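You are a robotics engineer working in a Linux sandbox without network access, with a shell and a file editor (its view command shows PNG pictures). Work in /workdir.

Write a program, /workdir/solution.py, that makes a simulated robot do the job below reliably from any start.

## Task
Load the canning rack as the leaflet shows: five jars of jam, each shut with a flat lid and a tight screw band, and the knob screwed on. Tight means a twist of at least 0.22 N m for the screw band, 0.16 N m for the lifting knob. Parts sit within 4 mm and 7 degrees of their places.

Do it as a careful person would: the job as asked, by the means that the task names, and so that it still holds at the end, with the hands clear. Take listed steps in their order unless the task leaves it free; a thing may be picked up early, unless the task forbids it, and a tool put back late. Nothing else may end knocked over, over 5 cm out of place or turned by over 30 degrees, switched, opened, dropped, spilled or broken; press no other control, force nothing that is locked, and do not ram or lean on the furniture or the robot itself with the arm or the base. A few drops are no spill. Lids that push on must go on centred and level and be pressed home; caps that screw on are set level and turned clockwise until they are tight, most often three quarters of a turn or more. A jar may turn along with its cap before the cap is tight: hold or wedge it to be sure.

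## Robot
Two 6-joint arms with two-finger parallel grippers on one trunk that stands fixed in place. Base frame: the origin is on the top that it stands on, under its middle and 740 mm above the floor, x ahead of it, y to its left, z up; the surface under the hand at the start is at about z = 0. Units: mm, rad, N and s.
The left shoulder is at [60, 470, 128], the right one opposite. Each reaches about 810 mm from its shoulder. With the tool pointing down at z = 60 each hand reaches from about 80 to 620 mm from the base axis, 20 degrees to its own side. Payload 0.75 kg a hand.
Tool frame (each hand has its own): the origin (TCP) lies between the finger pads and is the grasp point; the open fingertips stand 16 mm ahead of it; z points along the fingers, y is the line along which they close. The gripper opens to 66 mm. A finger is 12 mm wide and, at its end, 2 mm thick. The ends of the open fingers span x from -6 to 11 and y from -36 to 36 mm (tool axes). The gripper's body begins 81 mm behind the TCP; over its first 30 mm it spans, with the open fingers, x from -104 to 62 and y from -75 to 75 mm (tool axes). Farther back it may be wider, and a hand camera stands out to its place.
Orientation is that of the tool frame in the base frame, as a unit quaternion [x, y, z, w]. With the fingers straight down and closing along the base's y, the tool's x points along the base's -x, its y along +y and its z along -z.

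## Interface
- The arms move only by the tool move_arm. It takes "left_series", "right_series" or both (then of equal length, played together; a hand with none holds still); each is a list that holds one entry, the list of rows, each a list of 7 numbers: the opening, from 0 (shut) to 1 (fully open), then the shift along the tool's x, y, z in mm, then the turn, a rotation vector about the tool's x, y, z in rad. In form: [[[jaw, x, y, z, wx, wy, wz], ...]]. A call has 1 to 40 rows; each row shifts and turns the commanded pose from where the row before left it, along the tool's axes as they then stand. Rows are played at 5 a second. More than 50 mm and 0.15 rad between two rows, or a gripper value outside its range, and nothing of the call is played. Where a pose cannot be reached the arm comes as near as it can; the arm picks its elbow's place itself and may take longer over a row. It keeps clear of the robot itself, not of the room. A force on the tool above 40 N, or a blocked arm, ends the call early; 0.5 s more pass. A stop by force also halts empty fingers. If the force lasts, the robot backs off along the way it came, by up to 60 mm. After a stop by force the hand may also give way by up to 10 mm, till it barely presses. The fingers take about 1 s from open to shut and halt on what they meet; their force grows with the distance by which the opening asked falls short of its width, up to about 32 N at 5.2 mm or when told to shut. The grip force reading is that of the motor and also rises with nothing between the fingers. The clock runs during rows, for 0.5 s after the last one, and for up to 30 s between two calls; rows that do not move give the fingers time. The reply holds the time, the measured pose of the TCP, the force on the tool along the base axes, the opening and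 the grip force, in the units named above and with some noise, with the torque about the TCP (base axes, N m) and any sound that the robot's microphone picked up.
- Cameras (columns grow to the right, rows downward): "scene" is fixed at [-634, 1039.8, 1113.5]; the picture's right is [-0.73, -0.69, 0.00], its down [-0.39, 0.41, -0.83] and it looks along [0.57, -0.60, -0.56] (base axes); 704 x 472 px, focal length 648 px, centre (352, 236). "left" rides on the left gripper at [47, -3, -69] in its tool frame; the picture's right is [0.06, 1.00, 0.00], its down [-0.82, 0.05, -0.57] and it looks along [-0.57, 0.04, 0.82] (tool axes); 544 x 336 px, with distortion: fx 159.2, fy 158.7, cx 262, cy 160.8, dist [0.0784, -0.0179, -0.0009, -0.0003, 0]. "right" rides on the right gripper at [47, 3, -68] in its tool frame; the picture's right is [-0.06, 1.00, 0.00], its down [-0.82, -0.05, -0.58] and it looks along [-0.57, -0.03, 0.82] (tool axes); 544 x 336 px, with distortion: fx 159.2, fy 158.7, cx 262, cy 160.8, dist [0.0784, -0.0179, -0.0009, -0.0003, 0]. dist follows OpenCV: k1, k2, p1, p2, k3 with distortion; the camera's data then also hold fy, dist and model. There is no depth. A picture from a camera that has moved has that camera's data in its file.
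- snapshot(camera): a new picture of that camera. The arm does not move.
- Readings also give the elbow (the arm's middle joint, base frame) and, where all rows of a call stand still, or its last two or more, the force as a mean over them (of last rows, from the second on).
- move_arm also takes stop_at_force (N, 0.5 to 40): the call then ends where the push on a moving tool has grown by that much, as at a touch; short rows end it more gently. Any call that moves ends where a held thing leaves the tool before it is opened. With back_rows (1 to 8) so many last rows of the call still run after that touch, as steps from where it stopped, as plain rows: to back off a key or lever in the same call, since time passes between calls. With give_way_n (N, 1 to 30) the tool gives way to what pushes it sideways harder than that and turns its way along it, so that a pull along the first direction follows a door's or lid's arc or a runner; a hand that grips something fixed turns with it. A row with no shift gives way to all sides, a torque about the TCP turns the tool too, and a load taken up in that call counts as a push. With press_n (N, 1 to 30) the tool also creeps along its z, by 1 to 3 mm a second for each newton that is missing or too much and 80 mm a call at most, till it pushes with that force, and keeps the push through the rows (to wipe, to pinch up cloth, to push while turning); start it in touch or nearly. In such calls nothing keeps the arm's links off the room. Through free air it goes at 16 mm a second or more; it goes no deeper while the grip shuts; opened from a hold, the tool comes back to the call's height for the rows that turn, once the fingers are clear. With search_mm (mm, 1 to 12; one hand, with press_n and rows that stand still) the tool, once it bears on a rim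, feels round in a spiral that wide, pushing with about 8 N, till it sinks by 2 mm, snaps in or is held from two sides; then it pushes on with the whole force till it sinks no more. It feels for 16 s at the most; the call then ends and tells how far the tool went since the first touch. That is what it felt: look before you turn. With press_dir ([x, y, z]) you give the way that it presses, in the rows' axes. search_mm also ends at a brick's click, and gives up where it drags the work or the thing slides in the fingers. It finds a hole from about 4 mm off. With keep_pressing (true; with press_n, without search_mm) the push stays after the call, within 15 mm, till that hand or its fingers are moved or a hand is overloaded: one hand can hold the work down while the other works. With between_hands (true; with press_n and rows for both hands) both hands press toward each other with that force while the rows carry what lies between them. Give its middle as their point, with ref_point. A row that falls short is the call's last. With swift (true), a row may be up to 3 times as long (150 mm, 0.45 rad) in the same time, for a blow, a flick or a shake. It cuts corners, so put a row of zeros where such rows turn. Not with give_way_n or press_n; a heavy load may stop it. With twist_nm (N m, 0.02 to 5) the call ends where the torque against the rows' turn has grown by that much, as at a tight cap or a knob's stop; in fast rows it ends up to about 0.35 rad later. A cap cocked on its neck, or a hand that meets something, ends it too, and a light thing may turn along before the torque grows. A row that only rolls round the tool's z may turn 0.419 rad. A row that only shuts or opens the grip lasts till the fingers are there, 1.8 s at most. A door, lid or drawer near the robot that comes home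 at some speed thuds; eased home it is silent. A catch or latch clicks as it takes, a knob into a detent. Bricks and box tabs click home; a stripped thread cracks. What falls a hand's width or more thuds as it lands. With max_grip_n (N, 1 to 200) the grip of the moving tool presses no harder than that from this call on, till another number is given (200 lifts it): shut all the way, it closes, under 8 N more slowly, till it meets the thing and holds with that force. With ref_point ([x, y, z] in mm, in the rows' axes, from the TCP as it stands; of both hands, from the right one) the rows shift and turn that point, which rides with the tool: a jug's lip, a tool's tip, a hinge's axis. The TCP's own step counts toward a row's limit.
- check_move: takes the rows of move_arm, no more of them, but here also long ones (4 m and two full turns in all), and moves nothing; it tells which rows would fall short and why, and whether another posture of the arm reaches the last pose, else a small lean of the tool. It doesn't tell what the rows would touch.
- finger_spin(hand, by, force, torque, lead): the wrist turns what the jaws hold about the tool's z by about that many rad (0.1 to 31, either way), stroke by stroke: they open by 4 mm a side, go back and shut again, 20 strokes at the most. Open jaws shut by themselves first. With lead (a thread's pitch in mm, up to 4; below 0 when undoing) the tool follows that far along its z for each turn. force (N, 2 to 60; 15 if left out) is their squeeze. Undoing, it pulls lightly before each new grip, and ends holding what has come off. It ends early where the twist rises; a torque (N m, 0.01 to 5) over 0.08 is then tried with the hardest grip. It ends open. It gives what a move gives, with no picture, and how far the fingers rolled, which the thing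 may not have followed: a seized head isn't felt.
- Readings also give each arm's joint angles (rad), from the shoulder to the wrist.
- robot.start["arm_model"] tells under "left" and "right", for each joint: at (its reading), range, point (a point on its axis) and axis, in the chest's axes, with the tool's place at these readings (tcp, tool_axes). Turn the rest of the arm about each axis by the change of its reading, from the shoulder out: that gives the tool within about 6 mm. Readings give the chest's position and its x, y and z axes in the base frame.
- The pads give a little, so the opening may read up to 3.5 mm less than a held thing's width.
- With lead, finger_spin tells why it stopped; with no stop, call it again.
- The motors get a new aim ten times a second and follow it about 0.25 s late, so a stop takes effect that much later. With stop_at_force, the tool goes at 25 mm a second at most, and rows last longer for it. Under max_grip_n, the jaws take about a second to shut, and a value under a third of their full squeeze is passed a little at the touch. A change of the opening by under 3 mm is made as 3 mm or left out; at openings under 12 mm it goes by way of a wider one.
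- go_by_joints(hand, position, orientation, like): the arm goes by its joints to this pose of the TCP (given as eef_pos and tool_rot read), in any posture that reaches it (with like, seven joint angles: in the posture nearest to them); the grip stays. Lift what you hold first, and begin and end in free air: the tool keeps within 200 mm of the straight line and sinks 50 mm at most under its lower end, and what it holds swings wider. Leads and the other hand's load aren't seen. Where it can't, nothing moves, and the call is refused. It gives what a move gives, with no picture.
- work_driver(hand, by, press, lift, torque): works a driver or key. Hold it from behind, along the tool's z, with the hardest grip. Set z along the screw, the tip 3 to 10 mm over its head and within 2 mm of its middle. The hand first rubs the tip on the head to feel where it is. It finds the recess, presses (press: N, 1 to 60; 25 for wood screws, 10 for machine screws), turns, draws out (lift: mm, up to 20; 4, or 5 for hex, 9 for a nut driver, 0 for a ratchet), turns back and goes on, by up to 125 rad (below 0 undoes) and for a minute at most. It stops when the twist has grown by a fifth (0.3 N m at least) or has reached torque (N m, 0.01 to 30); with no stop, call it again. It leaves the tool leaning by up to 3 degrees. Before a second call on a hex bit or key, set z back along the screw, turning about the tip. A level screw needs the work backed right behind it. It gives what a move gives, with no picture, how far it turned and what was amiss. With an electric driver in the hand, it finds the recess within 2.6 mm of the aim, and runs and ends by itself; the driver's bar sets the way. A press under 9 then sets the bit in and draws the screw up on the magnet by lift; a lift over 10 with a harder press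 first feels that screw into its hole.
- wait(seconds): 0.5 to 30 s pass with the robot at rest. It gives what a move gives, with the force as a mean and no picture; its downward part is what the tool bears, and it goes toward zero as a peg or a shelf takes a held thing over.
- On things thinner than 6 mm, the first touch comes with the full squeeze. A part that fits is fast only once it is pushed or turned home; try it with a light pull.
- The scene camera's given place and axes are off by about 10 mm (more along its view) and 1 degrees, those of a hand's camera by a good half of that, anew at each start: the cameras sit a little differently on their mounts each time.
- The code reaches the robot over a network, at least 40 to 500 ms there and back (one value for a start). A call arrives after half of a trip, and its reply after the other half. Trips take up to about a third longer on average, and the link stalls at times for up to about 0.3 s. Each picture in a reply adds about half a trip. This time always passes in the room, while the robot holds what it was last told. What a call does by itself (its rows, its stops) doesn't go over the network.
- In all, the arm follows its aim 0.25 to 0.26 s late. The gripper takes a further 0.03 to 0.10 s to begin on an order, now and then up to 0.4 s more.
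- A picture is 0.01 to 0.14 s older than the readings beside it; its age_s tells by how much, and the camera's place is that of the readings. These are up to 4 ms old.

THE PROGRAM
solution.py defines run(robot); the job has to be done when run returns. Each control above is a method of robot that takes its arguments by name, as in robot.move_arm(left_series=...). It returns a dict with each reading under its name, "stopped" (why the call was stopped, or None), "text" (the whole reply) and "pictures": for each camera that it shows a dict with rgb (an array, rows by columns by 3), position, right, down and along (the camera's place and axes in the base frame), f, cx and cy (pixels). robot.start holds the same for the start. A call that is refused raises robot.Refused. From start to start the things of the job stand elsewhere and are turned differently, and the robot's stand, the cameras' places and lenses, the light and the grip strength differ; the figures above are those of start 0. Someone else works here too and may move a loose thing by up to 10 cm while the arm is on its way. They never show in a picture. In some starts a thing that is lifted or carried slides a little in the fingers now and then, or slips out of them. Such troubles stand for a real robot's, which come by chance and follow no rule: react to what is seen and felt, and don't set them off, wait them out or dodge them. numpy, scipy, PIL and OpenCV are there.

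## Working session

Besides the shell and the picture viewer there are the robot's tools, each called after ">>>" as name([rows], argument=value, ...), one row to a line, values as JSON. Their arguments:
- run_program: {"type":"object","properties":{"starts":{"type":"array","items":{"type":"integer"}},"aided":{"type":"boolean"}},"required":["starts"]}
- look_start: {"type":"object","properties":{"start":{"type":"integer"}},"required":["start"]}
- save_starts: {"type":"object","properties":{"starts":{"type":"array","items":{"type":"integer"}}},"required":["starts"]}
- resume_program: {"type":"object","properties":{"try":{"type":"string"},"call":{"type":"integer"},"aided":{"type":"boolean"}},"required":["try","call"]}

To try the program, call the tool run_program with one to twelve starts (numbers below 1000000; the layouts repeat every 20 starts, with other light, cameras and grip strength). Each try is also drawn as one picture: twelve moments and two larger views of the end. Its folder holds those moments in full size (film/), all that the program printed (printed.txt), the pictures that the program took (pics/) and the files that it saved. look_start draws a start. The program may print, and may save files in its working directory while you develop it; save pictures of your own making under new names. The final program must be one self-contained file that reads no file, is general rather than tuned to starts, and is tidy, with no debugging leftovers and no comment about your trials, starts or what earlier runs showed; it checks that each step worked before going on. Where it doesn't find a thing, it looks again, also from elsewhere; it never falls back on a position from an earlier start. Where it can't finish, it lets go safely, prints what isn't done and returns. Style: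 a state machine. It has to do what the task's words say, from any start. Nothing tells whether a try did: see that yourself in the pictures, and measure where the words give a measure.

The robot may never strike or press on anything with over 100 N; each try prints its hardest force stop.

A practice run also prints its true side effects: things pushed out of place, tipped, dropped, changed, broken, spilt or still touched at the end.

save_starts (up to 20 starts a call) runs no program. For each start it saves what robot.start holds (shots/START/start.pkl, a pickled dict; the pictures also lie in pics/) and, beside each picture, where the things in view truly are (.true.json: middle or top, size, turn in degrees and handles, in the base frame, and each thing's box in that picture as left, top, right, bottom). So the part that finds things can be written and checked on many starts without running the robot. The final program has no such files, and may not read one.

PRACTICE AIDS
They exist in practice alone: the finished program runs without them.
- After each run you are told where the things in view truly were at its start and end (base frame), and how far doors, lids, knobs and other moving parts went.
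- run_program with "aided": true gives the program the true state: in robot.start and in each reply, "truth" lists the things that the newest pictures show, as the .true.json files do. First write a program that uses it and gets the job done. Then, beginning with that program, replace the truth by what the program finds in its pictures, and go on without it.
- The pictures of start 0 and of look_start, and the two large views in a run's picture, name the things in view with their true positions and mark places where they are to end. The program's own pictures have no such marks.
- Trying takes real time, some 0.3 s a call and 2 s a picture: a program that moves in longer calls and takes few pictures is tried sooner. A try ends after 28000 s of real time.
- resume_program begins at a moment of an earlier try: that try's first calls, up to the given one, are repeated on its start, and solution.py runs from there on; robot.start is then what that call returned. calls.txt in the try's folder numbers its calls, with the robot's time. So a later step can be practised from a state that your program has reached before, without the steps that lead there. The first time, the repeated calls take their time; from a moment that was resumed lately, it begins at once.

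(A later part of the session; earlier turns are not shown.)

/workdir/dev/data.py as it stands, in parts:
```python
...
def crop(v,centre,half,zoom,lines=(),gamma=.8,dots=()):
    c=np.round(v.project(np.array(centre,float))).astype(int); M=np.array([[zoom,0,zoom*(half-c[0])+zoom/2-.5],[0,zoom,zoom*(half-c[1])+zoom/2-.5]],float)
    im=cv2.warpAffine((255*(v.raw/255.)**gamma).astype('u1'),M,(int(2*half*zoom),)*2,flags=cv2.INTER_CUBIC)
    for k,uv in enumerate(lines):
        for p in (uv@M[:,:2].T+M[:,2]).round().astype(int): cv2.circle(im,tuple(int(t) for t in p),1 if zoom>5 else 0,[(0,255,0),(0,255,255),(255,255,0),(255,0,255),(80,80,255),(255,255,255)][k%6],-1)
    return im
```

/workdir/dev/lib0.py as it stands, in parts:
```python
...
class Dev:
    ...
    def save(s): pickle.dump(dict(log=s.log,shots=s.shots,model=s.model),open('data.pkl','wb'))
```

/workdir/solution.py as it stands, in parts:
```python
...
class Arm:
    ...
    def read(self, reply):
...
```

```bash
cd /workdir; cmp solution.py dev/final_072.py && echo same; ls -d runs/073* runs/074*; for d in runs/073* runs/074*; do echo $d $(ls $d/pics/*.png | wc -l) $(ls $d/pics/*.png | tail -3); done; ls runs/074_start348
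```

```text
same
runs/073_start344
runs/073_start345
runs/074_start346
runs/074_start347
runs/074_start348
runs/074_start349
runs/074_start350
runs/074_start351
runs/074_start352
runs/074_start353
runs/074_start354
runs/074_start355
runs/073_start344 135 runs/073_start344/pics/745_right.png runs/073_start344/pics/748_right.png runs/073_start344/pics/759_right.png
runs/073_start345 141 runs/073_start345/pics/767_right.png runs/073_start345/pics/770_right.png runs/073_start345/pics/780_right.png
runs/074_start346 158 runs/074_start346/pics/872_right.png runs/074_start346/pics/874_right.png runs/074_start346/pics/885_right.png
runs/074_start347 142 runs/074_start347/pics/770_right.png runs/074_start347/pics/772_right.png runs/074_start347/pics/783_right.png
runs/074_start348 164 runs/074_start348/pics/840_right.png runs/074_start348/pics/844_right.png runs/074_start348/pics/852_right.png
runs/074_start349 136 runs/074_start349/pics/762_right.png runs/074_start349/pics/764_right.png runs/074_start349/pics/774_right.png
runs/074_start350 134 runs/074_start350/pics/743_right.png runs/074_start350/pics/745_right.png runs/074_start350/pics/756_right.png
runs/074_start351 150 runs/074_start351/pics/875_right.png runs/074_start351/pics/877_right.png runs/074_start351/pics/888_right.png
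runs/074_start352 144 runs/074_start352/pics/784_right.png runs/074_start352/pics/786_right.png runs/074_start352/pics/797_right.png
runs/074_start353 137 runs/074_start353/pics/739_right.png runs/074_start353/pics/741_right.png runs/074_start353/pics/752_right.png
runs/074_start354 136 runs/074_start354/pics/756_right.png runs/074_start354/pics/758_right.png runs/074_start354/pics/767_right.png
runs/074_start355 141 runs/074_start355/pics/809_right.png runs/074_start355/pics/811_right.png runs/074_start355/pics/821_right.png
calls.txt
film
film.png
pics
printed.txt
solution.py
```

```bash
cd /workdir; mkdir -p v; python3 - <<'E'
import glob
from PIL import Image, ImageDraw
ds=sorted(glob.glob('runs/073*')+glob.glob('runs/074*'))
W,H=510,390
for k in range(2):
    M=Image.new('RGB',(W*3,H*2))
    for i,d in enumerate(ds[6*k:6*k+6]):
        f=sorted(glob.glob(d+'/pics/*.png'))[-1]
        im=Image.open(f).convert('RGB').crop((92,0,432,260)).resize((W,H),Image.LANCZOS)
        ImageDraw.Draw(im).text((5,5),d.split('/')[1],fill=(255,255,0))
        M.paste(im,((i%3)*W,(i//3)*H))
    M.save('v/end%d.png'%k)
E
cat runs/074_start348/printed.txt | tail -30
```

```text
inspect: the band doesn't show in its place
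Done: five jars are shut tight in the rack, and the knob is screwed on.
```

View /workdir/v/end0.png

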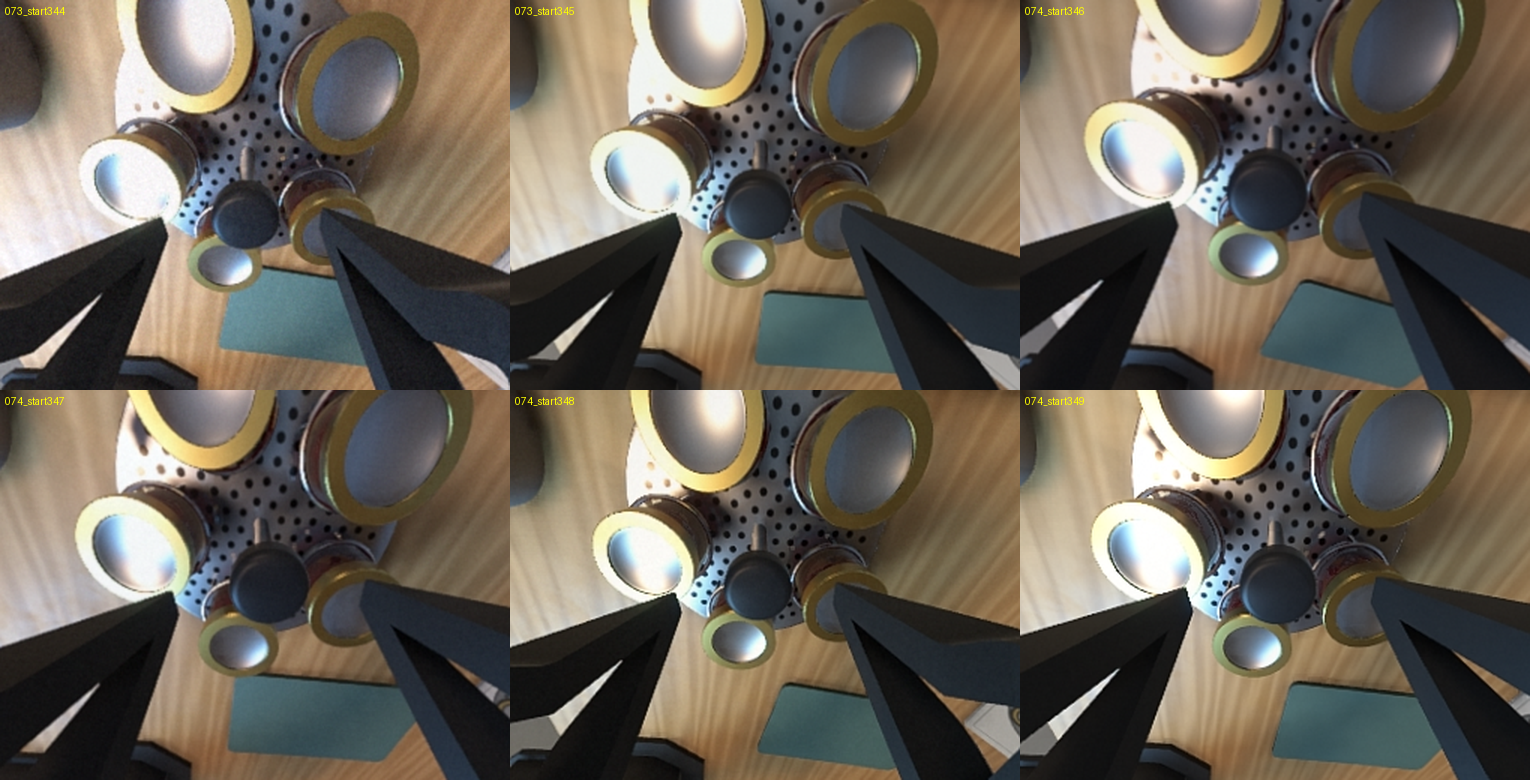

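View /workdir/v/end1.png

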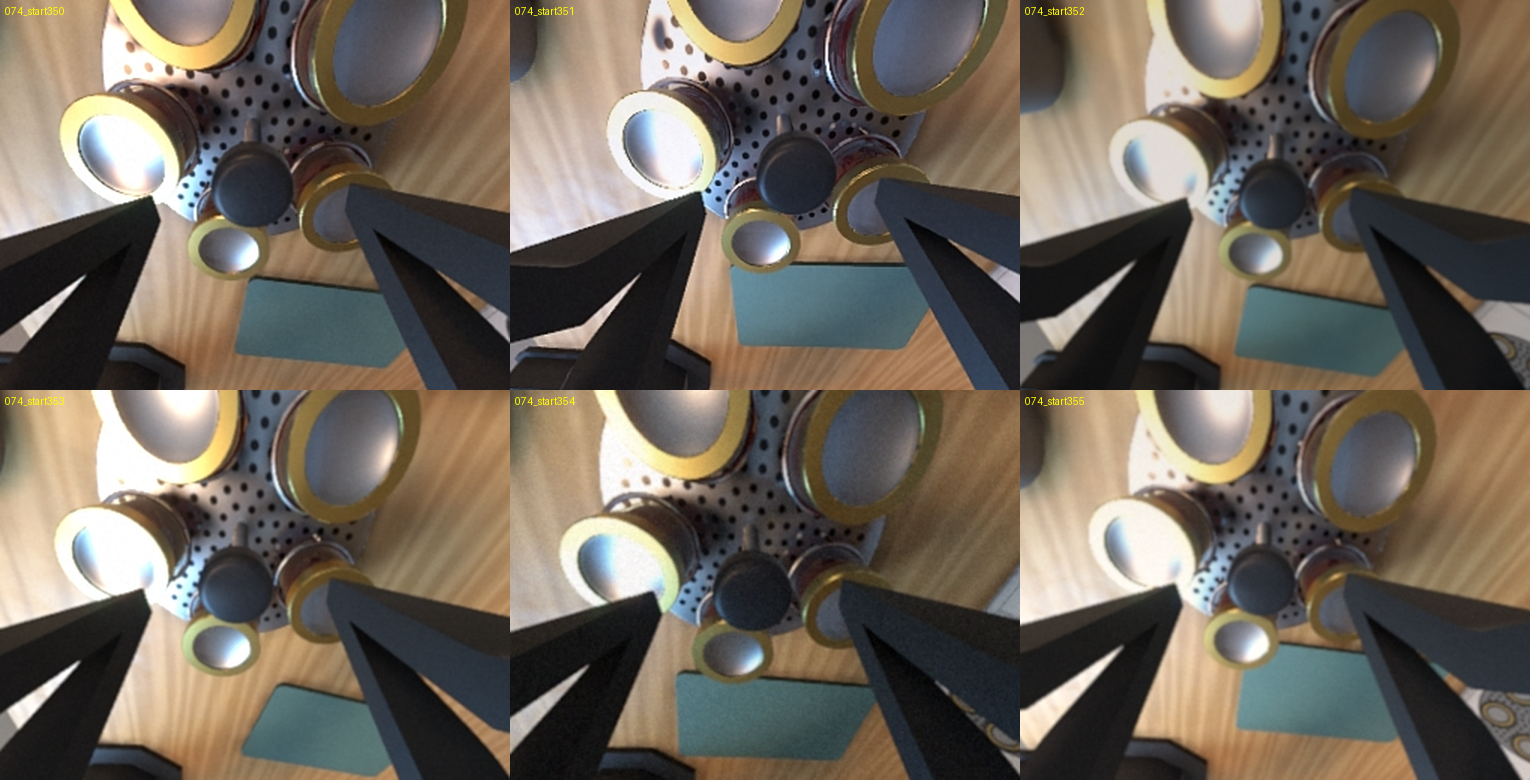

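```bash
cd /workdir; rm -rf __pycache__; for d in runs/073* runs/074*; do echo "== $d $(cmp -s $d/solution.py solution.py && echo same-file)"; cat $d/printed.txt; done; python3 -c "import ast;ast.parse(open('solution.py').read());print('ok')"; grep -nE "open\(|pickle|truth|imwrite|\.save\(|np\.load" solution.py; wc -l solution.py
```

```text
== runs/073_start344 same-file
Done: five jars are shut tight in the rack, and the knob is screwed on.
== runs/073_start345 same-file
place: the left arm stopped on its way: stopped in row 16 (left hand): the held thing left the tool; the commanded pose is now the measured one
Done: five jars are shut tight in the rack, and the knob is screwed on.
== runs/074_start346 same-file
fit_arms: the sightings of the rack don't agree
Done: five jars are shut tight in the rack, and the knob is screwed on.
== runs/074_start347 same-file
pick: the band isn't where it was seen
Done: five jars are shut tight in the rack, and the knob is screwed on.
== runs/074_start348 same-file
inspect: the band doesn't show in its place
Done: five jars are shut tight in the rack, and the knob is screwed on.
== runs/074_start349 same-file
Done: five jars are shut tight in the rack, and the knob is screwed on.
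== runs/074_start350 same-file
tighten: it found no way there; nothing moved
Done: five jars are shut tight in the rack, and the knob is screwed on.
== runs/074_start351 same-file
place: the band doesn't go over the lid
Done: five jars are shut tight in the rack, and the knob is screwed on.
== runs/074_start352 same-file
place: the left arm stopped on its way: stopped in row 13 (left hand): the held thing left the tool; the commanded pose is now the measured one
Done: five jars are shut tight in the rack, and the knob is screwed on.
== runs/074_start353 same-file
Done: five jars are shut tight in the rack, and the knob is screwed on.
== runs/074_start354 same-file
Done: five jars are shut tight in the rack, and the knob is screwed on.
== runs/074_start355 same-file
pick: the jar isn't where it was seen
Done: five jars are shut tight in the rack, and the knob is screwed on.
ok
2222 solution.py
```

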